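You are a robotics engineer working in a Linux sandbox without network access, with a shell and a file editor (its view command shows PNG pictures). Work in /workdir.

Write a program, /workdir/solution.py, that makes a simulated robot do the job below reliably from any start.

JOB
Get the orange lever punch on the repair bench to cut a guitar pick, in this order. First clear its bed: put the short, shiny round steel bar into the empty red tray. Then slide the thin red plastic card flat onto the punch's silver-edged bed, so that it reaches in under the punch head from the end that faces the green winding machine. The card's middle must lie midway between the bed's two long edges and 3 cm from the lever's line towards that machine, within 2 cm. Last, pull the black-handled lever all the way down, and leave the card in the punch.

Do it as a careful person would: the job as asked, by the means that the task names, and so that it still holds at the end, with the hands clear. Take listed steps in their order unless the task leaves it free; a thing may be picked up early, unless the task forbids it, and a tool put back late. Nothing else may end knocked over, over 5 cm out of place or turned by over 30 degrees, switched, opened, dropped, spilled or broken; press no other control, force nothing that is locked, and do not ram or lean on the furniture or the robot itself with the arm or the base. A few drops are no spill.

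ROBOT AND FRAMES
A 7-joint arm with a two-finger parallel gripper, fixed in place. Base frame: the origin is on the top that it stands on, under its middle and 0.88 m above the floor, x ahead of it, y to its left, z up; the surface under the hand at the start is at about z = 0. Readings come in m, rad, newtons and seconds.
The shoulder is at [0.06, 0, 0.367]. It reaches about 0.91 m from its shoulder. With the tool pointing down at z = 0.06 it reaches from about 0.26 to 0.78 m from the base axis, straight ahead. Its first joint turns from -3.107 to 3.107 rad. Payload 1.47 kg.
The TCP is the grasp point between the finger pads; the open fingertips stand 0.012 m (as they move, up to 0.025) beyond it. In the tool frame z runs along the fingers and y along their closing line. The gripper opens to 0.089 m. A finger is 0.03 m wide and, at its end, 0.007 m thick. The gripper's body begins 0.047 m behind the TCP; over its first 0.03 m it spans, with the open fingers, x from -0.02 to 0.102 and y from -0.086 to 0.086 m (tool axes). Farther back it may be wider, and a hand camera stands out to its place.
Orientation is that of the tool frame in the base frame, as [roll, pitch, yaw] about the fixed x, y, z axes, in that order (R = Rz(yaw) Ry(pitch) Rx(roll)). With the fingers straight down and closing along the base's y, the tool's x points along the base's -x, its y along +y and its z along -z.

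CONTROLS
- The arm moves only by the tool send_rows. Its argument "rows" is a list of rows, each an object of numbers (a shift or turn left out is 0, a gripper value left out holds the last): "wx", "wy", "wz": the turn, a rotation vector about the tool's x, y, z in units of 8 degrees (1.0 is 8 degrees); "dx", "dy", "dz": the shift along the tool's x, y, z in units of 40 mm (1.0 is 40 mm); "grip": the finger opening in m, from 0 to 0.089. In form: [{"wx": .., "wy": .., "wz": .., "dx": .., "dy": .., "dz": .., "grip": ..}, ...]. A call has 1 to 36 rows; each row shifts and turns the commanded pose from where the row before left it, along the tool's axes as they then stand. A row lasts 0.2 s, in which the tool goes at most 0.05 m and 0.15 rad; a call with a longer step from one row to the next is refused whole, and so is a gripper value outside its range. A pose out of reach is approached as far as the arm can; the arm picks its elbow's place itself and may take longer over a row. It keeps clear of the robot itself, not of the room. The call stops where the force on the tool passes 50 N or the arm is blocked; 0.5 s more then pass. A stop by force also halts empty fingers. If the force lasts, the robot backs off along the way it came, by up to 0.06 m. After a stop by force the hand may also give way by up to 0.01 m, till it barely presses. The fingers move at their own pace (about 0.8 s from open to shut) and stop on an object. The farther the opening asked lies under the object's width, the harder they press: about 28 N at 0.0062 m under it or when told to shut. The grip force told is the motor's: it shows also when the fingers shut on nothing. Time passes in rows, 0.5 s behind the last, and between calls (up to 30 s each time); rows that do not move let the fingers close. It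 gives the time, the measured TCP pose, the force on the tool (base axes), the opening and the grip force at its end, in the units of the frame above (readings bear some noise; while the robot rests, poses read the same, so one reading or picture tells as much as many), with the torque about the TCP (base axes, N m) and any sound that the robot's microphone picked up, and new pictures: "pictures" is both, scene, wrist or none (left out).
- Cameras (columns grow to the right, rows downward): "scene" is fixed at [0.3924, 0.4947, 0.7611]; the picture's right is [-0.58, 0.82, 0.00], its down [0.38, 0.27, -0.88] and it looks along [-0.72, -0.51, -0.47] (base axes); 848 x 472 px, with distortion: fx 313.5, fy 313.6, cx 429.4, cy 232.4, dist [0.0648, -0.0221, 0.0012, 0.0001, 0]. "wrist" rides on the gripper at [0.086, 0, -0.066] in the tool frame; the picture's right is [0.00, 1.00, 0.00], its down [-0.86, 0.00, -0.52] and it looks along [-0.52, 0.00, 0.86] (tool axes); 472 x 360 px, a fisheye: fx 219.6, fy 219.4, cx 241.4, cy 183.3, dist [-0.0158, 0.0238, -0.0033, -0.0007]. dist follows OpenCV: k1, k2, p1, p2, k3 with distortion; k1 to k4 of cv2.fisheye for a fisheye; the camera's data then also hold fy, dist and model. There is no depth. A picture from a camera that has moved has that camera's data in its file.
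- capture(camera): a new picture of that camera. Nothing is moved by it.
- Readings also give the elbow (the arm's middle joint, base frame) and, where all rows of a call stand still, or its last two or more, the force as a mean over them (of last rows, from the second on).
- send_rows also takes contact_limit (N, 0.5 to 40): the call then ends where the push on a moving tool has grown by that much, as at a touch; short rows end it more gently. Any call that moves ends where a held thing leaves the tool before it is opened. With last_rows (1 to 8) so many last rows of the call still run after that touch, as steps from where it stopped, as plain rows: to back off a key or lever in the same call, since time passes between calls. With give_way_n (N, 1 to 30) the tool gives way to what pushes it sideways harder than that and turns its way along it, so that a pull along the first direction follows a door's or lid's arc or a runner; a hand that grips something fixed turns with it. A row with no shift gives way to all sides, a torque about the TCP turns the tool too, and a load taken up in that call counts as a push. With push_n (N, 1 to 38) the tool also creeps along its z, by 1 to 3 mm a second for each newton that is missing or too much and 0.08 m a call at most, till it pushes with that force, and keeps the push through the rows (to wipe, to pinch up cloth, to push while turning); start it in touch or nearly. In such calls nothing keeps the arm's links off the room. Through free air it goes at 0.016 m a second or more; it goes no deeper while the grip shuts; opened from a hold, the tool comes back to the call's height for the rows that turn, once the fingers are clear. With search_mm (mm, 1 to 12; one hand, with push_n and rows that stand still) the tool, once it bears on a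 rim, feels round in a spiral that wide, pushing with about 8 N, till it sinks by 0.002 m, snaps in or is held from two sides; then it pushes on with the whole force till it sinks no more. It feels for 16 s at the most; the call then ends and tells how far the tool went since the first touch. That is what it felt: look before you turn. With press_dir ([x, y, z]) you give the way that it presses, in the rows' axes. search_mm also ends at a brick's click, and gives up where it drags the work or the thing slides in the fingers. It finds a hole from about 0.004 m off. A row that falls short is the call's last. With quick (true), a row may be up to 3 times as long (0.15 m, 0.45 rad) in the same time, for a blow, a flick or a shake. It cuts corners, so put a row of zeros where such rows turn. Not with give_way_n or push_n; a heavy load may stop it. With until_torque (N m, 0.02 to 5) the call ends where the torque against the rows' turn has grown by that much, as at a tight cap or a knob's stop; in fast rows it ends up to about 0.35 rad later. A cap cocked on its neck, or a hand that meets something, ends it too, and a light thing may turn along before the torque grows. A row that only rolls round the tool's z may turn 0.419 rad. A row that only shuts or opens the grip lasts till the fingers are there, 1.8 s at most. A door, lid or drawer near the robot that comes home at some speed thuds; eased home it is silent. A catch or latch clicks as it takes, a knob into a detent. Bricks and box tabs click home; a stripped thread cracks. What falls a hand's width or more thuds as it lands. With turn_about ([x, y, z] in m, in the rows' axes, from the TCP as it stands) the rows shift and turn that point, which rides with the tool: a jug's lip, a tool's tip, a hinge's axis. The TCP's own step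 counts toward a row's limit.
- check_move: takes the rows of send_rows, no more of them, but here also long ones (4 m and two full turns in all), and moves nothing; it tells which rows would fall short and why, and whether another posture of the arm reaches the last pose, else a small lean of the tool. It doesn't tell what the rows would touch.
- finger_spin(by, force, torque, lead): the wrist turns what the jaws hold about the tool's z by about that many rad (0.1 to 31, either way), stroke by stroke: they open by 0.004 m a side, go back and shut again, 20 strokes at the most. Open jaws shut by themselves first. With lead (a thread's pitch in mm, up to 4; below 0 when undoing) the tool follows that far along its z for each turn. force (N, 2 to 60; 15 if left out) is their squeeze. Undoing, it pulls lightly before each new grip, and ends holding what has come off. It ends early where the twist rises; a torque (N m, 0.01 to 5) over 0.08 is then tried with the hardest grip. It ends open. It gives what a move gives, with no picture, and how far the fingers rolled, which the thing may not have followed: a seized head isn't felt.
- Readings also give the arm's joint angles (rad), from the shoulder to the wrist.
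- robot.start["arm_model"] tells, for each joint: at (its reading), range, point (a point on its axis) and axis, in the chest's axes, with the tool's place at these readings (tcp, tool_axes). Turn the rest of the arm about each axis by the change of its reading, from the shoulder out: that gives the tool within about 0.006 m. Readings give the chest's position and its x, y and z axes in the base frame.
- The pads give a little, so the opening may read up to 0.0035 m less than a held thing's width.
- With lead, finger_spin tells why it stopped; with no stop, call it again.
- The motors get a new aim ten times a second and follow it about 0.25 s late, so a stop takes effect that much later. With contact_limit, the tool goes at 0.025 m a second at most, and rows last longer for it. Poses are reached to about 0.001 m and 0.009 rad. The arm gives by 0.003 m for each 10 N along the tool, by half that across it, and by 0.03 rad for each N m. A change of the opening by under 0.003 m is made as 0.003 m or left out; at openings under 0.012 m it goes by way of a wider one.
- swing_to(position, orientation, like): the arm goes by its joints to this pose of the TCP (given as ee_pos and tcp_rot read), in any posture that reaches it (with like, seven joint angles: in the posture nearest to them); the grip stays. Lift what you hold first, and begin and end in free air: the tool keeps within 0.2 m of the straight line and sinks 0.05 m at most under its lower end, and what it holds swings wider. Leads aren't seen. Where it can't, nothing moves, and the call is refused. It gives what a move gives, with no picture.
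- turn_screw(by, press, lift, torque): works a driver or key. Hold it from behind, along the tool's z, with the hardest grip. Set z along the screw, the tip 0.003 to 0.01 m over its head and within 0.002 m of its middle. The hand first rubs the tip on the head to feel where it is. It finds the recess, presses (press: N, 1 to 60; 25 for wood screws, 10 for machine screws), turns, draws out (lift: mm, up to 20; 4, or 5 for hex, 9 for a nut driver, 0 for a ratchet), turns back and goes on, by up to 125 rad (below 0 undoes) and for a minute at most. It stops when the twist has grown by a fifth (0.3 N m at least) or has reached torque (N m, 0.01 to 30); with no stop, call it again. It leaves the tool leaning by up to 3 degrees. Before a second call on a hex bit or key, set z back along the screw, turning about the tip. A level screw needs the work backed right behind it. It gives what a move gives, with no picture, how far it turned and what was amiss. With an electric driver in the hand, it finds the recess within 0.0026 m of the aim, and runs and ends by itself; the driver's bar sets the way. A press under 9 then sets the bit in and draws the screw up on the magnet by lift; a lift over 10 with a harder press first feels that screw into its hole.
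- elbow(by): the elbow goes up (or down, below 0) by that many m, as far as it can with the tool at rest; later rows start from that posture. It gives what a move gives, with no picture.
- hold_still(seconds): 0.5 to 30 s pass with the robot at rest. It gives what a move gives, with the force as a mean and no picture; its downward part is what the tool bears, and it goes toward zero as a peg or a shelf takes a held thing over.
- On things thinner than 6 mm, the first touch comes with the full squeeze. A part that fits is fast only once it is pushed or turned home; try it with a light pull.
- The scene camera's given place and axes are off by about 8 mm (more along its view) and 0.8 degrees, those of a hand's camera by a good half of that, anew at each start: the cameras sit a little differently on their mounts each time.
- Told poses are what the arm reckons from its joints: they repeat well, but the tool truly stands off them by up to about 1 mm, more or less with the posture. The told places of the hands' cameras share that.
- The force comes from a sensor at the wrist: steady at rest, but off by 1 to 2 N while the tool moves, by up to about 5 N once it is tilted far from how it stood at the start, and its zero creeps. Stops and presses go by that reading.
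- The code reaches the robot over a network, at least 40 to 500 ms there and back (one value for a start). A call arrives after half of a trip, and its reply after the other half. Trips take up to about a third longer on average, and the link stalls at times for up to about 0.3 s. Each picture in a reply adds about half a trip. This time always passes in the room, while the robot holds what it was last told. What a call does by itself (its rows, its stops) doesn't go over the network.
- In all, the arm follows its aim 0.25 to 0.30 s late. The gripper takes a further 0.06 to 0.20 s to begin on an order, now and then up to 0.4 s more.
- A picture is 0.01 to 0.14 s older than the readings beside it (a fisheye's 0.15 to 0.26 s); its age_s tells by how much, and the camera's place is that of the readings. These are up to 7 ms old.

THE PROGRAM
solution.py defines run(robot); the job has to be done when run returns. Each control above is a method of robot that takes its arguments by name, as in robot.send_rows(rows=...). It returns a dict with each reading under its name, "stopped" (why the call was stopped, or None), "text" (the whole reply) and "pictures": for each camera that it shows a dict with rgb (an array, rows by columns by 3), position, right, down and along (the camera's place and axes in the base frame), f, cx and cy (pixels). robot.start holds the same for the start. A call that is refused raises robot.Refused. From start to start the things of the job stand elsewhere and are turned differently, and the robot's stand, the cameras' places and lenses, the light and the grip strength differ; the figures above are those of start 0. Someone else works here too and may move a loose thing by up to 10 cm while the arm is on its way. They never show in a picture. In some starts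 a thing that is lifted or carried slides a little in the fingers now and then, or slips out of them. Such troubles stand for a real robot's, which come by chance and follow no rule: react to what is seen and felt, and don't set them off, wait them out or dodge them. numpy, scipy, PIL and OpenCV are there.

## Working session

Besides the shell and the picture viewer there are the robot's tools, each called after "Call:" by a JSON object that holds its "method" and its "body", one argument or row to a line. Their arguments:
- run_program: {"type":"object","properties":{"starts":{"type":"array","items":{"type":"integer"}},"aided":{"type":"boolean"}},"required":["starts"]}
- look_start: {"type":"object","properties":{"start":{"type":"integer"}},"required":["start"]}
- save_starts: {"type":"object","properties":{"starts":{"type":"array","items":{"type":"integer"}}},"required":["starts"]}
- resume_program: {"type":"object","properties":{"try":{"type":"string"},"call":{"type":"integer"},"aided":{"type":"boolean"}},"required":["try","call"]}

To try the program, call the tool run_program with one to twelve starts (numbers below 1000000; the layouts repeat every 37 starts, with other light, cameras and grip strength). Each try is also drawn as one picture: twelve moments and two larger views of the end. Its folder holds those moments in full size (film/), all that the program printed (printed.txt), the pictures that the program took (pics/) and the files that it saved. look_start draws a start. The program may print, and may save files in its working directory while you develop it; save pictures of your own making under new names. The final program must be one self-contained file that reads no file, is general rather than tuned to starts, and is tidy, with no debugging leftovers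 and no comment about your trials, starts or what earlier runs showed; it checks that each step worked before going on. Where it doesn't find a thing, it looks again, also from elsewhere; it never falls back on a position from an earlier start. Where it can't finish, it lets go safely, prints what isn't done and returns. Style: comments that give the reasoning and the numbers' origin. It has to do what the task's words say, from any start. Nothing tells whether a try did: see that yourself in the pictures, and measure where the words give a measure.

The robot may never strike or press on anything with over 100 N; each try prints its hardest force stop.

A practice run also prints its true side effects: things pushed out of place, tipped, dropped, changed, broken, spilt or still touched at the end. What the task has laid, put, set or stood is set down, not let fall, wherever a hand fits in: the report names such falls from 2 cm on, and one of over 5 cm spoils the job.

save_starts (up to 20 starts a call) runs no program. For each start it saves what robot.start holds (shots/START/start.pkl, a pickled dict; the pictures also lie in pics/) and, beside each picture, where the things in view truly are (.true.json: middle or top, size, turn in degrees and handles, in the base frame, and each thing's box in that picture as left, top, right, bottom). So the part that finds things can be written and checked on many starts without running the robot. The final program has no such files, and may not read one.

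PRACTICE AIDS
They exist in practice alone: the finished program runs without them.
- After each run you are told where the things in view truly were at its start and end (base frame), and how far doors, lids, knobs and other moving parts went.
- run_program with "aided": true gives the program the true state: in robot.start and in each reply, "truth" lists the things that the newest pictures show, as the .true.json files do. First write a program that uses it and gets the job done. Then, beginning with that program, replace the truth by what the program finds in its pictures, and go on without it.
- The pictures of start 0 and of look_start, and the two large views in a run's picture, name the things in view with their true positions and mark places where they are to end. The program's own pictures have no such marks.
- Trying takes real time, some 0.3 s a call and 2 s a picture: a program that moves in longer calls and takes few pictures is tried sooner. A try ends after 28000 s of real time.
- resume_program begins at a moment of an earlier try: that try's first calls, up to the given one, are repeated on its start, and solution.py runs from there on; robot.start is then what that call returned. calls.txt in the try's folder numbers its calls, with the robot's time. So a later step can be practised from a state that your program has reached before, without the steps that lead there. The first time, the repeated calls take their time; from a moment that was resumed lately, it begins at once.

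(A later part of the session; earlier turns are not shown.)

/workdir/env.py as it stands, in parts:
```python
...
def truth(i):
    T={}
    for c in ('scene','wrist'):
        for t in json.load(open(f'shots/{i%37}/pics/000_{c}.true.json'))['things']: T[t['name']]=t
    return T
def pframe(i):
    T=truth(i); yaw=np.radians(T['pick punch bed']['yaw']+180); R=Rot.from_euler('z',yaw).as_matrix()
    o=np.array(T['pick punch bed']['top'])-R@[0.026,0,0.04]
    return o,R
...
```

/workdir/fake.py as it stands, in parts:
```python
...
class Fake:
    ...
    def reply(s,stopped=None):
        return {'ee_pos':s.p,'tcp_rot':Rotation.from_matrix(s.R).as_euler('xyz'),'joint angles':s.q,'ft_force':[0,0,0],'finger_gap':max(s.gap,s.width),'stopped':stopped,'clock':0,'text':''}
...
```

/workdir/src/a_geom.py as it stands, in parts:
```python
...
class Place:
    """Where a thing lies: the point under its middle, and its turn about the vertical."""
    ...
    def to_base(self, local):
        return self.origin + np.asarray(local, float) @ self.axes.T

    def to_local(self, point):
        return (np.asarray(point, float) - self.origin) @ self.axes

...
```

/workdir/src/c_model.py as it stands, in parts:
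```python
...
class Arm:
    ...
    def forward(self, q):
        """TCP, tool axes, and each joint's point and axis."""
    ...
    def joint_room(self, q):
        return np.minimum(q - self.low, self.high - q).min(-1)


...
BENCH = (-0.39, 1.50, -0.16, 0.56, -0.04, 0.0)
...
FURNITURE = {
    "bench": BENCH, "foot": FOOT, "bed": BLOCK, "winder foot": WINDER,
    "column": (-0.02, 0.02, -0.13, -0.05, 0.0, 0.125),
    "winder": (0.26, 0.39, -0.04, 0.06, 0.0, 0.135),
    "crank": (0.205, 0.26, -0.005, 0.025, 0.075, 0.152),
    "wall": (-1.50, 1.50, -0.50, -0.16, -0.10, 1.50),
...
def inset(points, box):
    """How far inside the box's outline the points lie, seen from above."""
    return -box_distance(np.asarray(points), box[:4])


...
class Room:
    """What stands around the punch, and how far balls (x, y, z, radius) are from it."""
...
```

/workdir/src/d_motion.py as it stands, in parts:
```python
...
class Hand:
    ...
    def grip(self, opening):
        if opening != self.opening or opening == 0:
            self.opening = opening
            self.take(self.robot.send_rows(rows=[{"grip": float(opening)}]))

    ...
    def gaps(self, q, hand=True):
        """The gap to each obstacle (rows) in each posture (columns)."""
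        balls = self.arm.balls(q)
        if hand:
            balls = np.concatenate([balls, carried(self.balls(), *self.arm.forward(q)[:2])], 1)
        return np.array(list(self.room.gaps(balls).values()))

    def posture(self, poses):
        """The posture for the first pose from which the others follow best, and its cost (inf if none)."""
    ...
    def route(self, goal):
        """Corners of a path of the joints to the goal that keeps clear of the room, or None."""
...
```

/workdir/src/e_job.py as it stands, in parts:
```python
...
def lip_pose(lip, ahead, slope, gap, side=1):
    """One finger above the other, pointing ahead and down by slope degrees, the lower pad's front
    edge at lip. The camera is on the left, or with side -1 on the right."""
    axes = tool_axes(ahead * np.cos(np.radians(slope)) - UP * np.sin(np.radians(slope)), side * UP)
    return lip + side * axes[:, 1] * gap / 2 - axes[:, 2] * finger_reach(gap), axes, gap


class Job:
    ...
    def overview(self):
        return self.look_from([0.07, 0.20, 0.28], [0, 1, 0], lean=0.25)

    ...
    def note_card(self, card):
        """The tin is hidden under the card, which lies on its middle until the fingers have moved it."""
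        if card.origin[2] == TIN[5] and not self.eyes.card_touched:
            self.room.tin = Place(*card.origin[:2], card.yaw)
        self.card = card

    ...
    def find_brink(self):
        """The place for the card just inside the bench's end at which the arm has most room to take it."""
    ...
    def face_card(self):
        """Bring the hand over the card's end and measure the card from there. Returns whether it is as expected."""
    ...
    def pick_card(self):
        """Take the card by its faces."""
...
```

```bash
cd /workdir && sed -n 331,650p src/e_job.py
```

```text
            bar_axes = turn(UP, tray.yaw + yaw) @ turn([1, 0, 0], roll)
            tcp, axes = tray.to_base([x, y, TRAY_WALL + BAR[5] / 2]) + bar_axes @ hold.tcp, bar_axes @ hold.axes
            # A rolled finger may come to the floor before the bar does, and leave it a few mm to fall.
            fall = max(0, TRAY_WALL - 0.002 - (carried(balls, tcp, axes) @ [0, 0, 1, -1]).min())
            tcp += fall * UP
            poses = [(tcp + 0.045 * (UP - slant * axes[:, 2] * [1, 1, 0]), axes), (tcp, axes)]
            if fall < 0.014 and (leeway := hand.leeway(poses, balls, ("bench",))) > 0.004:
                return 0.5 * (1 + axes[2, 2]) + 60 * fall + 80 * max(0, 0.014 - leeway), poses

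        options = [(0.5 * abs(roll) + 4 * np.hypot(x, y) + 0.1 * slant, yaw, roll, x, y, slant)
                   for yaw, roll, x, y, slant in product(np.radians(np.arange(0, 360, 15)), np.arange(-4, 5) * 0.2,
                                                         (0, -0.018, 0.018), (0, -0.018, 0.018), (0, 1))]
        return hand.choose(options, plan)

    def put_bar(self):
        hand, room = self.hand, self.room
        for _ in range(4):
            _, poses = self.bar_rest(self.hold) or fail("no room to set the bar into the tray")
            hand.travel(poses)
            if self.eyes.tray_unmoved(self.eyes.view()):
                break
            planned, room.tray = room.tray, self.seek(self.eyes.tray, room.tray.origin, "tray")
            if room.tray.near(planned, 0.006, 0.1):
                hand.travel(poses)
                break
        else:
            raise Trouble("the tray does not stay put")
        floor, axes = poses[1]
        hand.follow([(floor - 0.004 * UP, axes)], 0.025, contact_limit=2.5)
        if hand.tcp[2] > floor[2] + 0.022:
            raise Trouble("the bar met something above the tray")
        if hand.tcp[2] > floor[2] + 0.006:   # it has tipped in the fingers: pressing on levels it
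            hand.follow([(floor, axes)], 0.015, contact_limit=10)
        self.bar = Place(*room.tray.origin[:2], 0, TRAY_WALL)
        hand.grip(hand.gap + 0.010)
        hand.load, self.hold = hand.load[:0], None
        hand.follow(poses[:1])

    def bar_in_tray(self):
        room = self.room
        self.bar = self.seek(self.eyes.bar, self.bar.origin, "bar")
        if self.bar.origin[2] == TRAY_WALL and not self.eyes.tray_unmoved(self.eyes.last):
            room.tray = self.seek(self.eyes.tray, room.tray.origin, "tray")
            self.bar.origin[2] = room.floor(self.bar.origin)
        return inset(room.tray.to_local(self.bar.to_base(corners(BAR))), TRAY).min() > -0.002

    def clear_bed(self):
        if not self.hand.holding:
            if self.bar_in_tray():
                return
            self.pick_bar()
        self.put_bar()
        if not self.bar_in_tray():
            raise Trouble("the bar is not in the tray")

    # ---- the card

    def card_lip(self, back, height, slope, gap=0.022, card=None):
        """A pose at the end of the card that is to overhang, measured from its middle. At the tin the hand
        points away from the wall; at the bench's end it points inwards, the camera away from the arm's stand."""
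        card = card or self.card
        inwards, side = (self.punch.axes[:, 1], 1) if card.origin[2] == TIN[5] else (self.punch.axes[:, 0], -1)
        ahead = card.axes[:, 0] * np.sign(card.axes[:, 0] @ inwards)
        return lip_pose(card.origin - back * ahead + height * UP, ahead, slope, gap, side)

    def card_at_an_edge(self):
        """Whether the card lies where, and as, the hand can take it."""
        if self.card.origin[2] == TIN[5]:
            return abs(self.card.axes[:, 0] @ self.punch.axes[:, 0]) < 0.4
        along, across, _ = self.brink.to_local(self.card.origin) if self.brink else (1, 1, 1)
        return along < 0.015 and abs(across) < 0.02 and self.card.near(self.brink, 0.06, 0.17)

    def find_brink(self):
        """The place for the card just inside the bench's end at which the arm has most room to take it."""
        hand = self.hand

        def plan(y, yaw):
            card = Place(*self.punch.to_base([BENCH[0] + 0.045, y, 0])[:2], self.punch.yaw + yaw)
            poses = [self.card_lip(*numbers, card=card) for numbers in
                     ((-0.016, 0.012, 42), (0.03, 0.059, 42), (0.09, -0.011, 33), (0.053, 0.009, 19))]
            return 30 * max(0, 0.04 - hand.leeway(poses, hand_balls(0.022), ("bench", "turntable"))), poses, card

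        options = [(abs(yaw), y, yaw) for y, yaw in product(np.arange(0, 0.31, 0.02), (0, -0.25, 0.25))]
        return (hand.choose(options, plan) or fail("no edge to take the card at"))[2]

    def sweep_card(self):
        """A flat card cannot be pinched off the bench: slide it one stretch towards the bench's end."""
        card, brink = self.card, self.brink
        goal = brink.origin
        if np.linalg.norm(goal - card.origin) < 0.06 and not card.near(brink, 0.06, 0.17):
            goal = brink.to_base([0.09, -0.05, 0])   # it turns only while it slides, so it needs a run
        # Of the ways with one corner, the one that is shortest and passes least near to anything.
        corners = grid(self.punch, np.arange(-0.34, 0.3, 0.02), np.arange(-0.1, 0.3, 0.02), 0).reshape(-1, 3)
        corners = np.vstack([goal, corners[np.linalg.norm(corners - card.origin, axis=1) > 0.03]])
        ways = np.concatenate([np.linspace(card.origin * [1, 1, 0], corners, 15), np.linspace(corners, goal, 15)])
        gaps = self.room.gaps(np.dstack([ways + 0.005 * UP, np.zeros(ways.shape[:2])])[..., None, :])
        near = sum(np.clip(0.055 - gap, 0, 0.1) for name, gap in gaps.items() if name not in ("bench", "odds and ends"))
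        steps = np.linalg.norm(np.diff(ways, axis=0), axis=2)
        way = corners[np.argmin((steps * (1 + (100 * near[1:]) ** 2)).sum(0))] - card.origin
        for most in (0.14, 0.07, 0.035):
            share, turning = min(1, most / np.linalg.norm(way)), wrap(brink.yaw - card.yaw, np.pi)
            end = Place(*(card.origin + share * way)[:2], card.yaw + np.clip(turning, -6 * most, 6 * most))
            LOG(self.hand, 'sweep', self.punch.to_local(end.origin), np.degrees(end.yaw - self.punch.yaw))
            if self.slide(card, end, CARD, 3, above=0.025):   # it may lean on something
                self.card = end
                return
        raise Trouble("the card is hemmed in")

    def face_card(self):
        """Bring the hand over the card's end and measure the card from there. Returns whether it is as expected."""
        hand, planned = self.hand, self.card
        hand.grip(0.022)
        hand.travel([self.card_lip(0.03, 0.059, 42), self.card_lip(0.06, -0.011, 33)])
        seen = self.eyes.card(self.eyes.view(), planned.origin, 0.15)
        self.note_card(seen or self.seek(self.eyes.card, planned.origin, "card"))
        return seen and seen.near(planned, 0.015, 0.2)

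    def overhang_card(self):
        """Slide the card out over an edge, its tin's or the bench's, till its middle is 11 mm inside it:
        it still rests safely then, and overhangs by 32 mm."""
        for _ in range(20):
            if not self.card_at_an_edge():
                self.brink = self.brink or self.find_brink()
                self.note_card(self.seek(self.eyes.card, self.card.origin, "card"))
                if self.card.origin[2] == BLOCK[5]:
                    raise Trouble("the card has fallen onto the bed")
                if not self.card_at_an_edge():
                    self.sweep_card()
            elif self.face_card():
                # The lower finger's outer edge lies 5 mm under its lip; it presses inside the edge.
                card, (tcp, axes, _) = self.card, self.card_lip(-0.016, 0.006, 42)
                ahead = unit(axes[:, 2] * [1, 1, 0])
                if card.origin[2] == TIN[5]:
                    miss = self.room.tin.to_base([0, 0, TIN[5]]) - (TIN[1] - 0.011) * ahead - card.origin
                else:
                    miss = (BENCH[0] + 0.011 - self.punch.to_local(card.origin)[0]) * ahead
                if abs(miss @ ahead) < 0.005:
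                    return
                self.eyes.card_touched = True
                self.drag((tcp, axes), (tcp + miss, axes), 3)
                self.card = Place(*(card.origin + miss)[:2], card.yaw, card.origin[2])
        raise Trouble("the card does not slide")

    def pick_card(self):
        """Take the card by its faces."""
        hand, lip = self.hand, self.card_lip
        self.overhang_card()
        # At the tin, the lower finger's knuckle comes to the bench when its lip is 13.5 mm under the card.
        hand.follow([lip(0.06, 0.029, 33), lip(0.055, -0.005, 33)], 0.08)
        if hand.follow([lip(0.055, -0.0115, 33), lip(0.023, -0.0115, 33)], 0.025, contact_limit=6):
            raise Trouble("the finger met something on its way under the card")
        # The hand rises and levels while it shuts, so that the card is lifted and not pinched down on the edge.
        rise, level = lip(0.021, -0.001, 27)[:2], lip(0.019, 0.009, 19)[:2]
        hand.follow([(*rise, 0), (*level, 0), (*level, 0)], 0.1)
        hand.grip(0)
        if not 0.0005 < hand.gap < 0.004:
            hand.grip(0.022)
            raise Trouble("the fingers missed the card")
        hand.load = np.array([(x, 0, z, 0.012) for x in (-0.018, 0.018) for z in (0.03, 0.055, 0.08)])
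        hand.follow([lip(0.02, 0.039, 19, 0), lip(0.02, 0.12 - self.card.origin[2], 42, 0)], 0.06)

    def lay_card(self):
        """Set the card's front edge on the bed, slide it in, and lower its back on the lower finger."""
        hand, length, gap = self.hand, 2 * CARD[1], 0.014

        def lip(x, height, slope, gap):
            return lip_pose(self.punch.to_base([x, 0, height]), -self.punch.axes[:, 0], slope, gap)

        # The winder's crank lets the hand come no flatter than this.
        hand.travel([lip(0.08, 0.13, 50, 0), lip(0.07, 0.05, 58, gap)])
        hand.follow([lip(0.06, 0.10, 50, 0)], 0.06)
        hand.follow([lip(0.06, 0.07, 50, 0)], 0.012, contact_limit=1.5)
        height = (hand.tcp + hand.axes[:, 2] * finger_reach(0))[2]
        depth = length - (height - BLOCK[5]) / np.sin(np.radians(50))   # of the card between the pads
        front = CARD_GOAL[0] - length / 2 + 0.008   # it slides on by about this as its back comes down
        LOG(hand, 'depth', depth)

        def under(tilt, slope, gap):
            tilt, down = np.radians([tilt, slope])
            return lip(front + length * np.cos(tilt) - depth * np.cos(down),
                       max(0.049, BLOCK[5] + length * np.sin(tilt) - depth * np.sin(down)), slope, gap)

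        hand.follow([under(50, 50, 0)], 0.03)
        hand.grip(gap)
        hand.load = hand.load[:0]
        self.card = self.card_goal
        hand.follow([under(40, 53, gap), under(30, 56, gap), under(16, 58, gap), lip(0.085, 0.049, 62, gap)], 0.035)
        hand.follow([lip(0.09, 0.11, 65, gap)])

    def card_seated(self):
        """Look whether the card lies at its goal, and flat, which is inside the silver edge (to 1.5 mm)."""
        near = self.card_goal.origin
        self.note_card(self.eyes.card(self.bed_view(), near, 0.12) or self.seek(self.eyes.card, near, "card"))
        LOG(self.hand, 'miss', self.punch.to_local(self.card.origin) - CARD_GOAL, np.degrees(wrap(self.card.yaw - self.punch.yaw, np.pi)))
        inside = inset(self.punch.to_local(self.card.to_base(corners(CARD))), RECESS).min() > -0.0015
        return inside and self.card.near(self.card_goal, 0.006, 0.1)

    def load_card(self):
        if self.hand.holding or self.card.origin[2] != BLOCK[5]:
            if not self.hand.holding:
                self.pick_card()
            self.lay_card()
        for _ in range(4):
            if self.card_seated():
                return
            if self.card.origin[2] != BLOCK[5] or not self.slide(self.card, self.card_goal, CARD, 3):
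                break
        raise Trouble("the card does not lie in its place")

    # ---- the lever

    def pull_lever(self):
        """Bear down on the handle with the shut fingertips across it: its spring is too strong for a grip's friction."""
        hand, punch = self.hand, self.punch
        y0, z0, y1, z1, radius = LEVER["handle"]
        along, down = unit([0, y1 - y0, z1 - z0]), unit([0, z1 - z0, y0 - y1])
        seat = np.array([0, y0 + y1, z0 + z1]) / 2 + 0.005 * along - (radius + finger_reach(0)) * down

        def pose(angle, side, above=0.0):
            swing = turn([-1, 0, 0], angle)
            return (punch.to_base(PIVOT + swing @ (seat - above * down - PIVOT)),
                    punch.axes @ swing @ tool_axes(down, side * along))

        def plan(side):
            return 0, [pose(0, side, 0.03), pose(STROKE / 2, side), pose(STROKE, side)], side

        def reached():
            (_, y, z), (_, rest_y, rest_z) = punch.to_local(hand.tcp) - PIVOT, seat - PIVOT
            return np.arctan2(rest_z, rest_y) - np.arctan2(z, y)

        _, poses, side = hand.choose([(0, -1), (0, 1)], plan) or fail("no room to work the lever")
        hand.grip(0)
        hand.travel(poses)
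        unloaded, angles = hand.force, []
        hand.follow([pose(angle, side) for angle in np.linspace(0, STROKE - 0.05, 8)], 0.04)
        # The arm gives under the load, so it goes on in steps of 2 mm (7 N against a stop) until the
        # lever has not followed two of them, or the push nears the robot's limit of 50 N.
        for angle in STROKE - 0.05 + 0.008 * np.arange(1, 20):
            hand.follow([pose(angle, side)], 0.02)
            angles.append(reached())
            push = np.linalg.norm(hand.force - unloaded)
            LOG(hand, 'lever', np.degrees(angle), np.degrees(reached()), push)
            if push > 41 or (len(angles) > 2 and angles[-1] - angles[-3] < 0.005):
                break
        hand.follow([pose(angle, side) for angle in np.linspace(STROKE, 0, 7)] + [pose(0, side, 0.04)], 0.06)
        if angles[-1] < STROKE - 0.05 or push < 8:   # the head meets the card a little short of the lever's own stop
            raise Trouble("the lever did not go all the way down")

    def cut_pick(self):
        self.pull_lever()
        if not self.card_seated():
            self.load_card()
            raise Trouble("the card had moved, so the lever has to be pulled again")

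    # ---- troubles

    def back_off(self):
        """After a trouble: out of whatever the fingers are in, the way that leaves most room."""
        hand = self.hand
        if len(hand.load):
            hand.grip(0)
        if not hand.holding:
            if len(hand.load):   # it has fallen, somewhere before the fingers
                fallen = Place(*(hand.tcp + 0.08 * hand.axes[:, 2])[:2], 0)
                self.bar, self.card = (fallen, self.card) if self.hold else (self.bar, fallen)
            hand.load, self.hold = hand.load[:0], None
        if hand.room:
            ways = [0.04 * unit(up * UP - back * hand.axes[:, 2]) for up, back in ((1, 0), (1, 1), (0, 1))]
            hand.shift(max(ways, key=lambda way: hand.leeway([(hand.tcp + way / 2, hand.axes),
                                                              (hand.tcp + way, hand.axes)], hand.balls())), 0.06)

    def give_up(self):
        """Set down what is held, on a free piece of the bench if there is a way to one."""
        hand = self.hand
        if not hand.holding:
            return

        def plan(x, y):
            poses = [(self.punch.to_base([x, y, height]), hand.axes) for height in (0.15, 0.03)]
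            if hand.leeway(poses, hand.balls(), ("bench",)) > 0.02:
                return 0, poses

        with suppress(Trouble, self.robot.Refused):
            spots = product(np.arange(-0.2, 0.21, 0.05), np.arange(0.1, 0.41, 0.05))
            hand.travel((hand.choose([(0, *spot) for spot in spots], plan) or fail("no free place"))[1])
        with suppress(Trouble, self.robot.Refused):
            hand.shift(-hand.tcp[2] * UP, 0.025, contact_limit=3)
            hand.grip(min(hand.gap + 0.02, 0.088))
            self.back_off()


def run(robot):
    job = Job(robot)
    steps = [(job.survey, "finding the punch and the loose things"), (job.clear_bed, "putting the bar into the tray"),
             (job.load_card, "sliding the card into the punch"), (job.cut_pick, "pulling the lever")]
    for number, (step, name) in enumerate(steps):
        for _ in range(5):
            try:
                step()
                break
            except (Trouble, robot.Refused) as trouble:
                print(f"{name}: {trouble}"[:150])
                LOG(job.hand, 'TROUBLE', str(trouble)[:100])
                with suppress(Trouble, robot.Refused):
                    job.back_off()
        else:
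            job.give_up()
            print("Not done:", "; ".join(name for _, name in steps[number:]))
            return
    with suppress(Trouble, robot.Refused):
        job.overview()   # from there the hand is clear of everything
    print("Done.")
```

```bash
cd /workdir && cat lg.sh; ls runs/024_start188; cat runs/024_start188/printed.txt | head -30; grep -v " move " runs/024_start188/log.txt | cut -c1-170 | head -90
```

```text
#!/bin/sh
# lg.sh run [from to] : compact log; free swings left out
awk -v a=${2:-0} -v b=${3:-9999} '{t=substr($0,2,6)+0} t>=a && t<=b' runs/$1/log.txt | sed -E 's/ q \[[^]]*\]//; s/ +/ /g; s/\[ /[/g; s/ \]/]/g' | cut -c1-${W:-170}
calls.txt
film
film.png
log.txt
pics
printed.txt
solution.py
putting the bar into the tray: TEST drop bar at [0.13 0.12 0.13]
putting the bar into the tray: the bar is hemmed in
putting the bar into the tray: the bar is hemmed in
sliding the card into the punch: TEST drop card at [-0.08  0.1   0.2 ]
Done.
[   0.0] first  0.9609
[   6.8] route  0.0 1.0
[  14.1] route  0.0 2.0
[  19.8] punch  [ 0.4803 -0.1418  0.    ] 44.6609 0.5356 [ 0.0023 -0.0023  0.0037  0.0015  0.003  -0.0009]
[  19.8] see    0.065 at [0.0776 0.2798 0.    ] yaw -63.4 score 0.95 share 1.00
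[  19.8] see    0.043 at [-0.155   0.2361  0.    ] yaw 89.5 score 0.89 share 0.55
[  19.8] see    0.043 at [-0.1406  0.2413  0.021 ] yaw -89.9 score 0.93 share 0.91
[  19.8] see    0.043 at [-0.1277  0.245   0.04  ] yaw 89.7 score 0.91 share 0.52
[  19.8] choose look_at. 0.5367 0.0 0.0 0.16
[  22.0] see    0.034 at [ 0.0259 -0.0181  0.004 ] yaw -50.0 score 0.73 share 0.63
[  22.0] see    0.034 at [ 0.0344 -0.0122  0.04  ] yaw -50.0 score 0.80 share 0.81
[  22.0] choose bar_rest 1.0386 1.5708 0.0 0.0 0.0 0.0
[  22.0] choose bar_rest 0.3391 0.0 0.0 0.0 0.0 0.0
[  22.0] choose bar_rest 1.2344 1.5708 0.0 0.0 0.0 0.0
[  22.0] choose bar_rest 1.0497 0.2618 0.0 0.0 0.0 0.0
[  22.0] choose bar_rest 0.4445 6.0214 0.0 0.0 0.0 0.0
[  22.0] choose bar_gras 1.5064 0.0 0.7854 -0.02 0.0 -0.2094 1.0
[  33.9] route  0.0 2.0
[  36.6] see    0.034 at [ 0.0037 -0.0088  0.004 ] yaw -51.9 score 0.56 share 0.50
[  36.6] see    0.034 at [ 0.0326 -0.0107  0.04  ] yaw -51.7 score 0.82 share 0.90
[  40.5] see    0.034 at [-0.0228 -0.0095  0.004 ] yaw -48.4 score 0.56 share 0.71
[  40.5] see    0.034 at [ 0.0292 -0.0123  0.04  ] yaw -49.6 score 0.61 share 0.67
[  48.4] deeper [0.     0.0203 0.    ] 0.0133
[  59.0] sunk   0.002
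[  61.0] choose bar_rest 0.3067 0.0 0.0 0.0 0.0 0.0
[  61.0] route  0.2727 13.0
[  61.0] route  0.0909 80.0
[  61.0] route  0.0909 59.0
[  61.0] route  0.4545 9.0
[  76.4] TROUBLE TEST drop bar at [0.13 0.12 0.13]
[  79.1] choose look_at. 0.5493 5.4978 0.0 0.16
[  82.3] see    0.034 at [0.1606 0.1945 0.004 ] yaw -18.4 score 0.72 share 0.54
[  82.3] see    0.034 at [0.1596 0.1755 0.04  ] yaw -18.4 score 0.51 share 0.38
[  82.3] choose look_at. 1.7649 3.927 0.0 0.16
[  86.3] see    0.034 at [0.1618 0.1948 0.004 ] yaw -17.4 score 0.75 share 0.65
[  86.3] see    0.034 at [0.1419 0.1891 0.04  ] yaw -16.9 score 0.52 share 0.38
[  86.3] TROUBLE the bar is hemmed in
[  90.7] choose look_at. 1.5569 3.927 0.0 0.16
[  92.1] see    0.034 at [0.162  0.1945 0.004 ] yaw -17.8 score 0.75 share 0.63
[  92.1] see    0.034 at [0.1429 0.1888 0.04  ] yaw -17.8 score 0.52 share 0.38
[  92.1] TROUBLE the bar is hemmed in
[  96.5] choose look_at. 1.5632 3.927 0.0 0.16
[  97.8] see    0.034 at [0.1576 0.1948 0.004 ] yaw -21.3 score 0.75 share 0.63
[  97.8] see    0.034 at [0.1423 0.1891 0.04  ] yaw -18.0 score 0.52 share 0.38
[  97.8] free   [0.0975 0.1645 0.    ]
[  97.8] choose slide.<l 0.9858 -0.0233 3.1416 75.0 0.0
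[ 114.6] choose look_at. 1.4921 3.927 0.0 0.16
[ 118.3] see    0.034 at [0.0985 0.1663 0.004 ] yaw -16.0 score 0.74 share 0.56
[ 118.3] see    0.034 at [0.0915 0.1609 0.04  ] yaw -16.4 score 0.51 share 0.40
[ 118.3] choose look_at. 0.5176 3.927 0.0 0.16
[ 120.2] see    0.034 at [0.0986 0.1669 0.004 ] yaw -19.9 score 0.78 share 0.75
[ 120.2] see    0.034 at [0.0804 0.1558 0.04  ] yaw -16.8 score 0.55 share 0.38
[ 120.2] choose bar_rest 1.1228 2.3562 0.0 0.0 0.0 0.0
[ 120.2] choose bar_rest 0.2769 3.927 0.0 0.0 0.0 0.0
[ 120.2] choose bar_rest 0.6676 4.1888 0.0 0.0 0.0 0.0
[ 120.2] choose bar_rest 0.3556 3.4034 0.0 0.0 0.0 0.0
[ 120.2] choose bar_rest 0.5753 5.236 0.0 0.0 0.0 0.0
[ 120.2] choose bar_rest 0.6801 5.236 0.0 0.0 0.0 0.0
[ 120.2] choose bar_rest 0.6487 5.236 0.0 0.0 0.0 0.0
[ 120.2] choose bar_rest 0.9014 4.7124 0.0 0.0 0.0 0.0
[ 120.2] choose bar_rest 1.0038 4.7124 0.0 0.0 0.0 0.0
[ 120.2] choose bar_gras 0.7388 0.0 0.0 0.0 0.0 0.2094 -1.0
[ 133.3] see    0.034 at [0.1025 0.1653 0.004 ] yaw -13.7 score 0.66 share 0.46
[ 133.3] see    0.034 at [0.1214 0.1525 0.04  ] yaw -18.0 score 0.31 share 0.35
[ 137.3] see    0.034 at [0.1028 0.1642 0.004 ] yaw -14.1 score 0.61 share 0.58
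[ 137.3] see    0.034 at [0.0196 0.1842 0.04  ] yaw -20.6 score 0.41 share 0.42
[ 151.4] sunk   0.0002
[ 153.0] choose bar_rest 0.1521 3.927 0.0 0.0 0.0 0.0
[ 153.0] route  0.0 7.0
[ 153.0] route  0.0 5.0
[ 153.0] route  0.0 8.0
[ 153.0] route  0.0 2.0
[ 156.8] unmoved 112.0 0.9911
[ 162.8] choose look_at. 0.6935 0.0 0.05 0.16
[ 166.1] see    0.034 at [0.08   0.2815 0.004 ] yaw -21.6 score 0.78 share 0.60
[ 166.1] see    0.034 at [0.0984 0.2853 0.04  ] yaw -21.2 score 0.55 share 0.42
[ 166.1] unmoved 144.0 1.0
[ 168.4] route  0.1818 16.0
[ 175.5] see    0.043 at [-0.1318  0.2479  0.    ] yaw -89.7 score 0.75 share 0.42
[ 175.5] see    0.043 at [-0.1415  0.2414  0.021 ] yaw -89.6 score 0.94 share 0.94
[ 175.5] see    0.043 at [-0.1587  0.2221  0.04  ] yaw -89.5 score 0.73 share 0.45
[ 184.9] see    0.043 at [-0.124   0.2258  0.    ] yaw -88.5 score 0.76 share 0.50
[ 184.9] see    0.043 at [-0.1427  0.2186  0.021 ] yaw -89.2 score 0.95 share 0.98
[ 184.9] see    0.043 at [-0.1592  0.1989  0.04  ] yaw -88.6 score 0.73 share 0.43
[ 196.7] route  0.2727 51.0
[ 196.7] route  0.3636 85.0
[ 196.7] route  0.2727 15.0
[ 196.7] route  0.3636 27.0
[ 209.7] TROUBLE TEST drop card at [-0.08  0.1   0.2 ]
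[ 212.4] choose find_bri 0.9206 0.26 0.0
```

```bash
cd /workdir && cat fake.py /tmp/f7.py /tmp/f6.py src/t9.py; cat ed.py
```

```text
"""Kinematic stand-in: runs the whole plan with true places, no physics."""
exec(open('solution.py').read())
from env import st,pframe,truth
import time
class Fake:
    class Refused(Exception): pass
    def __init__(s,i):
        s.start=st(i); s.arm=Arm(s.start); s.q=np.array(s.start['joint angles']); s.width=0; s.gap=0.088; s.swings=0; s.high=0; s.short=0; s.least=(1,'')
        t,a,_,_=s.arm.forward(s.q); s.p,s.R=t[0],a[0]
    def reply(s,stopped=None):
        return {'ee_pos':s.p,'tcp_rot':Rotation.from_matrix(s.R).as_euler('xyz'),'joint angles':s.q,'ft_force':[0,0,0],'finger_gap':max(s.gap,s.width),'stopped':stopped,'clock':0,'text':''}
    def swing_to(s,position,orientation,like):
        s.q=np.array(like); s.p=np.array(position); s.R=Rotation.from_euler('xyz',orientation).as_matrix(); s.swings+=1
        if s.width>0.01: s.high=max(s.high,s.p[2])
        return s.reply()
    def send_rows(s,rows,**k):
        sink=k.get('contact_limit')==2 and abs(np.linalg.norm([rows[0].get(n,0) for n in ('dx','dy','dz')])*0.04-0.00185)<0.0002
        for r in rows:
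            s.p=s.p+s.R@np.array([r.get(n,0) for n in ('dx','dy','dz')])*0.04
            s.R=s.R@Rotation.from_rotvec(np.array([r.get(n,0) for n in ('wx','wy','wz')])*np.radians(8)).as_matrix(); s.gap=r['grip']
            if sink: s.p[2]+=max(0,s.job.bar.origin[2]-(carried(hand_balls(s.gap),s.p,s.R)@[0,0,1,-1]).min())
            q,ok=s.arm.solve(s.p,s.R,s.q); s.q=q[0]; s.short+=not ok[0]
            g=s.job.room.gaps(s.arm.balls(q)); n=min(g,key=lambda n:g[n].min()); s.least=min(s.least,(round(float(g[n].min()),3),n))
        return s.reply('as much as was asked' if sink else None)
def go(i,verbose=False):
    r=Fake(i); job=r.job=Job(r); hand=job.hand; o,Rp=pframe(i); P=Place(o[0],o[1],np.arctan2(Rp[1,0],Rp[0,0])); hand.room=Room(P); T=truth(i); out=[]
    def at(n,z): return Place(*T[n]['centre'][:2],np.radians(T[n]['yaw']),z)
    e=job.eyes; e.view=lambda wide=False:((hand.grip(0.08) if wide and not hand.holding else None),1)
    e.bar=lambda *a:job.bar; e.card=lambda *a:job.card; e.tray_unmoved=lambda v:True
    grasp=job.bar_grasp
    def g2():
        res=grasp(); job.w=res[3].width if res else 0; return res
    job.bar_grasp=g2; grip=hand.grip
    def grip2(o):
        r.width=job.w if o<job.w-0.005 or o==0 else 0; grip(o)
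    hand.grip=grip2; job.w=0
    job.drag=lambda a,b,p:hand.follow([a,b,(b[0]+0.012*UP,b[1])])
    slide0=job.slide
    def slide2(place,goal,box,push):
        job.w=0; ok=slide0(place,goal,box,push)
        if box is BAR and ok: job.bar=goal; out.append('FREED')
        if not ok: out.append('NOSLIDE')
        return ok
    job.slide=slide2
    def survey():
        hand.grip(0.04); job.overview(); job.bed_view(-1); job.bed_view(1); hand.margin=0.025
        job.room.tray=at('reject tray',0); job.note_card(at('celluloid blank',0.021)); job.bar=at('steel tone bar',0.04)
    def card(): job.w=0.0011; job.pick_card()
    def slide():
        job.w=0; g=np.random.default_rng(i); job.card=Place(*P.to_base([g.uniform(0,0.055),g.uniform(-.015,.015),0])[:2],P.yaw+g.uniform(-.4,.4),0.04); job.slide(job.card,job.card_goal,CARD,3)
    def lever():
        job.w=0
        try: job.pull_lever()
        except Trouble as t:
            if 'all the way' not in str(t): raise
    for name,f in (('S',survey),('look',job.bar_in_tray),('pick',job.pick_bar),('put',job.put_bar),('chk',job.bar_in_tray),('card',card),('lay',job.lay_card),('see',job.bed_view),('slide',slide),('see',job.bed_view),('lever',lever),('see',job.bed_view)):
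        n=r.swings; t=time.time()
        try: f()
        except Trouble as t: out.append(f'{name}: !!! {t}'); break
        out.append(f'{name}{r.swings-n}' if r.swings-n>4 and name not in ('S','card') else '')
    return ' '.join(filter(None,out))+f' high {r.high:.2f}'+(f' short {r.short} {r.least}' if r.short or r.least[0]<0.025 else '')
if __name__=='__main__':
    def LOG(h,w,*a):
        if w=='route' and a[0]>0.6: print(f'({a[0]:.1f})',end='')
        if w in ('deeper','free'): C[w]=' '.join(str(np.round(x,3)) for x in a)
        if w=='choose' and a[0].startswith(('bar','slide')): C[a[0]]=' '.join(f'{float(x):.2g}' for x in a[1:])
    C={}
    for i in map(int,sys.argv[1:]):
        C.clear(); t=time.time(); print(i,go(i),C.get('bar_gras'),'|',C.get('bar_rest'),'|',C.get('deeper'),C.get('free',''),f'{time.time()-t:.0f}s',flush=True)
exec(open('fake.py').read().split("if __name__")[0])
def LOG(h,w,*a):
    if w=='route': print(f'({a[0]:.1f})',end='')
i=11; r=Fake(i); job=r.job=Job(r); hand=job.hand; o,Rp=pframe(i); P=Place(o[0],o[1],np.arctan2(Rp[1,0],Rp[0,0])); hand.room=Room(P); T=truth(i)
def at(n,z): return Place(*T[n]['centre'][:2],np.radians(T[n]['yaw']),z)
job.room.tray=at('reject tray',0); job.note_card(at('celluloid blank',0.021)); hand.margin=0.025
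hand.load=np.array([(x, 0, z, 0.012) for x in (-0.018, 0.018) for z in (0.03, 0.055, 0.08)])
a=np.array([-2.42,1.14,1.24,2.38,-0.62,1.32,-0.49]); b=np.array([1.15,0.82,-0.33,1.47,-0.2,1.43,0.94])
r.q=a; r.gap=0.001; hand.now=r.reply()
names=list(job.room.gaps(np.zeros((1,4))))
t,ax,_,_=hand.arm.forward(a); r.q=hand.arm.solve(t[0]+0.021*UP,ax[0],a)[0][0]; hand.now=r.reply()
for s in range(8):
    t=time.time(); R=hand.route(b); print(R and [P.to_local(hand.arm.forward(c)[0][0]).round(2).tolist() for c in R],f'{time.time()-t:.0f}s')
exec(open('fake.py').read().split("if __name__")[0])
def LOG(h,w,*a):
    if w=='sweep': print('   ',np.round(a[0][:2],3),round(a[1]),end='')
    if w=='choose' and a[0].startswith(('find','slide')): print(' ',a[0],' '.join(f'{float(x):.2g}' for x in a[1:]))
for arg in sys.argv[1:]:
    i,u,v,yaw=map(float,arg.split(',')); i=int(i); t=time.time(); print('==',arg)
    r=Fake(i); job=r.job=Job(r); hand=job.hand; o,Rp=pframe(i); P=Place(o[0],o[1],np.arctan2(Rp[1,0],Rp[0,0])); hand.room=Room(P); T=truth(i)
    def at(n,z): return Place(*T[n]['centre'][:2],np.radians(T[n]['yaw']),z)
    e=job.eyes; e.view=lambda wide=False:((hand.grip(0.08) if wide and not hand.holding else None),1)
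    e.card=lambda *a:job.card; job.drag=lambda a,b,*p:hand.follow([a,b,(b[0]+0.012*UP,b[1])])
    hand.grip(0.04); job.overview(); hand.margin=0.025
    job.room.tray=at('reject tray',0); job.note_card(at('celluloid blank',0.021)); e.card_touched=True
    p=P.to_base([u,v,0]); job.card=Place(*p[:2],P.yaw+np.radians(yaw),job.room.floor(p))
    try:
        job.overhang_card(); r.width=0.0011; job.pick_card(); n=r.swings; job.lay_card(); print('ok swings',n,r.swings-n,'short',r.short,r.least,f'{time.time()-t:.0f}s')
    except Trouble as tr:
        import traceback; print('!!!',tr,[f.name for f in traceback.extract_tb(tr.__traceback__)]); fr=tr.__traceback__
        while fr.tb_next and fr.tb_frame.f_code.co_name!='travel': fr=fr.tb_next
        g=fr.tb_frame.f_locals.get('goal'); print(hand.joints.round(2),g.round(2))
        for q in (hand.joints,g): G=hand.gaps(q[None])[:,0]; names=list(job.room.gaps(np.zeros((1,4)))); print([(names[k],round(G[k],3)) for k in np.argsort(G)[:4]])

_run = run
def run(robot):
    rng = np.random.default_rng(int(robot.start["pictures"]["wrist"]["rgb"].sum()))
    left = {"card": rng.uniform(0.0, 0.33), "bar": rng.uniform(0.0, 0.25)}
    swing, box = robot.swing_to, {}
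    init = Hand.__init__
    def init2(self, r): init(self, r); box["hand"] = self
    Hand.__init__ = init2
    def swing2(position, orientation, like):
        hand = box["hand"]
        what = "card" if hand.gap < 0.004 else "bar"
        if not hand.holding or left[what] is None:
            return swing(position=position, orientation=orientation, like=like)
        d = np.linalg.norm(position - hand.tcp)
        if d < left[what]:
            left[what] -= d
            return swing(position=position, orientation=orientation, like=like)
        q = hand.joints + (np.array(like) - hand.joints) * max(0.05, left[what] / d); left[what] = None
        t, a, _, _ = hand.arm.forward(q)
        swing(position=t[0].tolist(), orientation=Rotation.from_matrix(a[0]).as_euler("xyz").tolist(), like=q.tolist())
        robot.send_rows(rows=[{"grip": 0.03 if what == "card" else 0.085}]); robot.hold_still(seconds=0.5)
        r = robot.send_rows(rows=[{"grip": 0.0}]); r["stopped"] = f"TEST drop {what} at {np.round(hand.room.punch.to_local(t[0]), 2)}"
        return r
    robot.swing_to = swing2
    _run(robot)
class F:
    def __init__(s,p): s.p=p
    def __enter__(s): s.s=open(s.p).read(); return s
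    def __exit__(s,t,*a):
        if t is None: open(s.p,'w').write(s.s)
    def sub(s,a,b):
        assert s.s.count(a)>=1,a
        s.s=s.s.replace(a,b)
    def cut(s,a,b,new):
        i=s.s.index(a); j=s.s.index(b,i) if b else len(s.s); s.s=s.s[:i]+new+s.s[j:]
```

```bash
cd /workdir && cat /tmp/f8.py; cat py; timeout 500 ./py /tmp/f8.py 2>&1 | tail -30
```

```text
exec(open('fake.py').read().split("if __name__")[0])
def LOG(h,w,*a): pass
for i in map(int,sys.argv[1:]):
    r=Fake(i); job=r.job=Job(r); hand=job.hand; o,Rp=pframe(i); P=Place(o[0],o[1],np.arctan2(Rp[1,0],Rp[0,0])); hand.room=Room(P); T=truth(i)
    def at(n,z): return Place(*T[n]['centre'][:2],np.radians(T[n]['yaw']),z)
    job.room.tray=at('reject tray',0); job.note_card(at('celluloid blank',0.021)); hand.margin=0.025
    hand.load=np.array([(x, 0, z, 0.012) for x in (-0.018, 0.018) for z in (0.03, 0.055, 0.08)]); r.gap=0.001; hand.now=r.reply()
    # map: for wrist positions, best arm clearance
    print(i,P.to_local([0,0,0]).round(2))
    rng=np.random.default_rng(0); n=150000
    q=rng.uniform([-3.05,-0.6,-1.8,1.4,-2,-0.3,-3],[3.05,1.6,1.8,3.05,2,2.6,3],(n,7))
    t,ax,pts,_=hand.arm.forward(q); w=P.to_local(pts[:,5]); tl=P.to_local(t)
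    keep=(w[:,0]>-0.5)&(w[:,0]<-0.15)&(w[:,1]<0.36)&(w[:,2]<0.52)&(w[:,2]>0.1)
    q,w=q[keep],w[keep]; g=hand.gaps(q,hand=False).min(0)
    for u in np.arange(-0.44,-0.2,0.04):
        m=(abs(w[:,0]-u)<0.01)&(g>0.03)
        print('  u',round(u,2),m.sum(),'v range',w[m,1].min().round(2),'z',w[m,2].min().round(2),w[m,2].max().round(2),'median q',np.median(q[m],0).round(1)[:4], 'best',g[m].max().round(2)) if m.any() else print(u,'none')
#!/bin/sh
cd /workdir; OMP_NUM_THREADS=1 OPENBLAS_NUM_THREADS=1 PYTHONPATH=/workdir:$PYTHONPATH exec python3 "$@"
```

```bash
cd /workdir && cat > /tmp/f9.py <<'E'
exec(open('fake.py').read().split("if __name__")[0])
def LOG(h,w,*a):
    if w=='route': print(f'({a[0]:.1f})',end='')
for i in map(int,sys.argv[1:]):
    r=Fake(i); job=r.job=Job(r); hand=job.hand; o,Rp=pframe(i); P=Place(o[0],o[1],np.arctan2(Rp[1,0],Rp[0,0])); hand.room=Room(P); T=truth(i)
    def at(n,z): return Place(*T[n]['centre'][:2],np.radians(T[n]['yaw']),z)
    e=job.eyes; e.view=lambda wide=False:1
    hand.grip(0.04); job.overview(); hand.margin=0.025
    job.room.tray=at('reject tray',0); job.note_card(at('celluloid blank',0.021)); e.card_touched=True
    job.brink=b=job.find_brink(); job.card=Place(*b.to_base([-0.034,0,0])[:2],b.yaw); e.card=lambda *a:job.card
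    job.face_card(); job.overhang_card=lambda:None; r.width=0.0011; job.pick_card()
    print('\n==',i,'base',P.to_local([0,0,0]).round(2),round(np.degrees(-P.yaw)),'brink',P.to_local(b.origin).round(2),'q',hand.joints.round(2))
    lip=lambda x,h,s,g:lip_pose(P.to_base([x,0,h]),-P.axes[:,0],s,g)
    goal,_=hand.posture([lip(0.08,0.13,50,0),lip(0.07,0.05,58,0.014)]); print('goal',goal.round(2))
    for s in range(3):
        t=time.time(); R=hand.route(goal)
        if not R: print('none'); continue
        q=np.vstack([np.linspace(a,b,20) for a,b in zip([hand.joints]+R,R)]); tc,ax,_,_=hand.arm.forward(q); c=P.to_local(tc+0.06*ax[:,:,2])
        over=(inset(c,FURNITURE['record shelf'])>-0.03)&(c[:,2]>0.36)
        print(f' zmax {c[:,2].max():.2f} len {np.linalg.norm(np.diff(c,axis=0),axis=1).sum():.2f} overshelf {over.mean():.2f} offbench {(inset(c,BENCH)<0).mean():.2f} {time.time()-t:.0f}s',[x.round(1).tolist() for x in R[:-1]][:2])
E
./py - <<'E'
exec(open('env.py').read())
for i in range(37):
    o,R=pframe(i); print(i,(-(o@R))[:2].round(2),round(np.degrees(np.arctan2(R[1,0],R[0,0]))),end=' | ')
E
(timeout 550 ./py /tmp/f9.py 11 3 > /tmp/a.txt 2>&1 &  timeout 550 ./py /tmp/f9.py 0 5 > /tmp/b.txt 2>&1; wait); cat /tmp/a.txt /tmp/b.txt
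```

```text
0 [-0.24  0.44] 0 | 1 [-0.24  0.44] 0 | 2 [-0.19  0.44] 0 | 3 [-0.24  0.44] 45 | 4 [-0.24  0.44] 0 | 5 [-0.14  0.44] 0 | 6 [-0.19  0.44] 0 | 7 [-0.24  0.44] 0 | 8 [-0.24  0.44] 0 | 9 [-0.24  0.44] 0 | 10 [-0.24  0.44] 0 | 11 [-0.24  0.44] 90 | 12 [-0.14  0.44] 0 | 13 [-0.24  0.44] 0 | 14 [-0.24  0.44] 0 | 15 [-0.24  0.44] 45 | 16 [-0.24  0.44] 0 | 17 [-0.19  0.44] 0 | 18 [-0.24  0.44] 0 | 19 [-0.24  0.44] 0 | 20 [-0.24  0.44] 45 | 21 [-0.19  0.44] 0 | 22 [-0.24  0.44] 45 | 23 [-0.24  0.44] 0 | 24 [-0.24  0.44] 0 | 25 [-0.24  0.44] 0 | 26 [-0.24  0.44] 0 | 27 [-0.24  0.44] 0 | 28 [-0.24  0.44] 0 | 29 [-0.14  0.44] 0 | 30 [-0.24  0.44] 45 | 31 [-0.24  0.44] 0 | 32 [-0.24  0.44] 0 | 33 [-0.24  0.44] 45 | 34 [-0.24  0.44] 45 | 35 [-0.14  0.44] 0 | 36 [-0.24  0.44] 0 | (0.6)
== 11 base [-0.24  0.44  0.  ] -90 brink [-0.34  0.2   0.  ] q [-2.46  1.14  1.31  2.38 -0.59  1.37 -0.47]
goal [ 1.15  0.82 -0.33  1.47 -0.2   1.43  0.94]
(0.5) zmax 0.52 len 1.73 overshelf 0.10 offbench 0.46 12s [[-2.2, 0.8, 1.0, 2.1, -0.4, 1.6, -0.4], [-1.5, -0.2, 0.3, 1.6, 0.0, 1.9, 0.0]]
(0.6) zmax 0.47 len 1.69 overshelf 0.12 offbench 0.45 13s [[-2.3, 1.0, 1.1, 2.1, -0.4, 1.5, -0.5], [-1.4, -0.3, 0.2, 1.7, -0.1, 1.7, 0.0]]
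(0.6) zmax 0.48 len 1.65 overshelf 0.12 offbench 0.46 12s [[-2.4, 1.0, 1.1, 2.1, -0.5, 1.6, -0.6], [-1.4, -0.1, 0.2, 1.5, -0.1, 2.0, -0.6]]
(0.6)
== 3 base [-0.24  0.44  0.  ] -45 brink [-0.34  0.26  0.  ] q [-2.54  0.39  0.52  2.33  0.1   1.26 -1.25]
goal [ 0.31  0.75 -0.33  1.6  -0.25  1.35  0.91]
(0.6) zmax 0.46 len 1.46 overshelf 0.12 offbench 0.38 10s [[-2.6, -0.4, 0.4, 1.9, 0.1, 1.7, -1.2], [-0.8, -0.2, 0.0, 1.7, 0.0, 1.8, 0.0]]
(0.5) zmax 0.50 len 1.79 overshelf 0.10 offbench 0.38 9s [[-2.6, -0.2, 0.2, 1.6, 0.1, 1.8, -1.3], [-0.2, -0.1, -0.1, 1.4, -0.1, 1.8, 0.5]]
(0.5) zmax 0.38 len 1.29 overshelf 0.00 offbench 0.31 8s [[-2.5, 0.1, 0.3, 1.8, 0.0, 1.8, -1.3], [-1.4, -0.8, 0.2, 2.5, 0.4, 2.1, -0.4]]
(0.5)
== 0 base [-0.24  0.44  0.  ] 0 brink [-0.34  0.26  0.  ] q [-2.63  0.42 -0.09  2.2   0.35  1.34 -1.39]
goal [-0.87  0.78  0.1   1.49 -0.54  1.44  1.02]
(0.6) zmax 0.48 len 1.24 overshelf 0.12 offbench 0.00 9s [[-2.6, 0.3, -0.1, 2.3, 0.4, 1.4, -1.4], [-2.7, -0.0, -0.2, 2.1, 0.2, 2.0, -0.9]]
(0.8) zmax 0.58 len 1.39 overshelf 0.15 offbench 0.48 11s [[-2.7, 0.4, -0.1, 2.0, 0.4, 1.5, -1.5], [-2.7, -0.1, -0.2, 1.9, 0.0, 1.6, -1.3]]
(0.5) zmax 0.52 len 1.45 overshelf 0.08 offbench 0.52 7s [[-2.7, 0.4, -0.1, 2.0, 0.4, 1.6, -1.4], [-2.7, 0.1, -0.2, 2.0, 0.1, 1.7, -1.3]]
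(0.5)
== 5 base [-0.14  0.44  0.  ] 0 brink [-0.34  0.26  0.  ] q [-2.58  0.67 -0.26  1.79  0.37  1.55 -1.46]
goal [-0.67  0.6  -0.31  1.85 -0.42  1.17  0.86]
(0.5) zmax 0.52 len 1.41 overshelf 0.05 offbench 0.46 7s [[-2.7, 0.4, -0.3, 1.6, 0.2, 1.7, -1.6], [-2.6, -0.3, -0.0, 1.6, 0.1, 1.7, -1.6]]
(0.6) zmax 0.46 len 1.31 overshelf 0.06 offbench 0.00 8s [[-2.5, 0.2, -0.4, 2.2, 0.1, 1.7, -1.4], [-2.4, -0.3, -0.1, 1.8, 0.0, 1.8, -1.4]]
(0.5) zmax 0.55 len 1.36 overshelf 0.05 offbench 0.00 8s [[-2.5, 0.2, -0.4, 2.0, 0.0, 1.9, -1.3], [-2.4, -0.3, -0.1, 1.6, 0.1, 1.8, -1.0]]
```

```bash
cd /workdir && cat > /tmp/f10.py <<'E'
exec(open('fake.py').read().split("if __name__")[0])
def LOG(h,w,*a): pass
for i in (0,):
    r=Fake(i); job=r.job=Job(r); hand=job.hand; o,Rp=pframe(i); P=Place(o[0],o[1],np.arctan2(Rp[1,0],Rp[0,0])); hand.room=Room(P); T=truth(i)
    def at(n,z): return Place(*T[n]['centre'][:2],np.radians(T[n]['yaw']),z)
    job.room.tray=at('reject tray',0); job.note_card(at('celluloid blank',0.021)); hand.margin=0.025
    hand.load=np.array([(x, 0, z, 0.012) for x in (-0.018, 0.018) for z in (0.03, 0.055, 0.08)]); r.gap=0.001; hand.now=r.reply()
    print(hand.arm.low,hand.arm.high)
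    out=[]
    for q2,q4,q6,q7 in product(np.arange(-1.2,0.7,0.2),np.arange(1.6,3.01,0.2),np.arange(0.2,2.3,0.2),(-1.5,0,1.5)):
        q=np.array([[q1,q2,0,q4,0,q6,q7] for q1 in np.arange(-2.5,-0.9,0.15)])
        if hand.arm.joint_room(q).min()<0.15: continue
        g=hand.gaps(q).min()
        if g>0.03:
            t,ax,pts,_=hand.arm.forward(q[:1]); c=t[0]+0.06*ax[0,:,2]
            out.append((c[2],np.hypot(*c[:2]),g,q2,q4,q6,q7,np.hypot(*pts[0,5,:2]),pts[0,5,2],ax[0,2,2]))
    for o in sorted(out)[:25]: print(np.round(o,2))
E
timeout 550 ./py /tmp/f10.py
```

```text
[-3.05433 -2.02458 -3.05433 -0.05236 -3.05433 -1.65806 -3.05433] [3.05433 2.05949 3.05433 3.15905 3.05433 3.10669 3.05433]
[ 0.16  0.05  0.03 -0.8   3.    1.4   1.5   0.11  0.47 -0.9 ]
[ 0.16  0.05  0.03 -0.8   3.    1.4  -1.5   0.11  0.47 -0.9 ]
[ 0.17  0.14  0.05 -0.    3.    1.4   1.5   0.13  0.33 -0.31]
[ 0.17  0.14  0.05 -0.    3.    1.4  -1.5   0.13  0.33 -0.31]
[ 0.18  0.07  0.04 -0.6   3.    1.6   1.5   0.12  0.44 -0.65]
[ 0.18  0.07  0.04 -0.6   3.    1.6   0.    0.12  0.44 -0.65]
[ 0.18  0.07  0.04 -0.6   3.    1.6  -1.5   0.12  0.44 -0.65]
[ 0.18  0.04  0.05 -0.8   3.    1.6   1.5   0.11  0.47 -0.79]
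[ 0.18  0.04  0.04 -0.8   3.    1.6   0.    0.11  0.47 -0.79]
[ 0.18  0.04  0.05 -0.8   3.    1.6  -1.5   0.11  0.47 -0.79]
[ 0.18  0.08  0.05 -1.    3.    1.4   1.5   0.09  0.5  -0.97]
[ 0.18  0.08  0.05 -1.    3.    1.4   0.    0.09  0.5  -0.97]
[ 0.18  0.08  0.05 -1.    3.    1.4  -1.5   0.09  0.5  -0.97]
[ 0.19  0.14  0.05 -1.    3.    1.2   1.5   0.09  0.5  -1.  ]
[ 0.19  0.14  0.05 -1.    3.    1.2  -1.5   0.09  0.5  -1.  ]
[ 0.19  0.11  0.05 -0.4   3.    1.6   1.5   0.13  0.4  -0.49]
[ 0.19  0.11  0.05 -0.4   3.    1.6   0.    0.13  0.4  -0.49]
[ 0.19  0.11  0.05 -0.4   3.    1.6  -1.5   0.13  0.4  -0.49]
[ 0.19  0.18  0.05  0.2   3.    1.4   1.5   0.12  0.3  -0.11]
[ 0.19  0.18  0.05  0.2   3.    1.4  -1.5   0.12  0.3  -0.11]
[ 0.19  0.04  0.06 -1.    3.    1.6   1.5   0.09  0.5  -0.9 ]
[ 0.19  0.04  0.05 -1.    3.    1.6   0.    0.09  0.5  -0.9 ]
[ 0.19  0.04  0.06 -1.    3.    1.6  -1.5   0.09  0.5  -0.9 ]
[ 0.2   0.14  0.07 -0.2   3.    1.6   1.5   0.14  0.37 -0.31]
[ 0.2   0.14  0.04 -0.2   3.    1.6   0.    0.14  0.37 -0.31]
```

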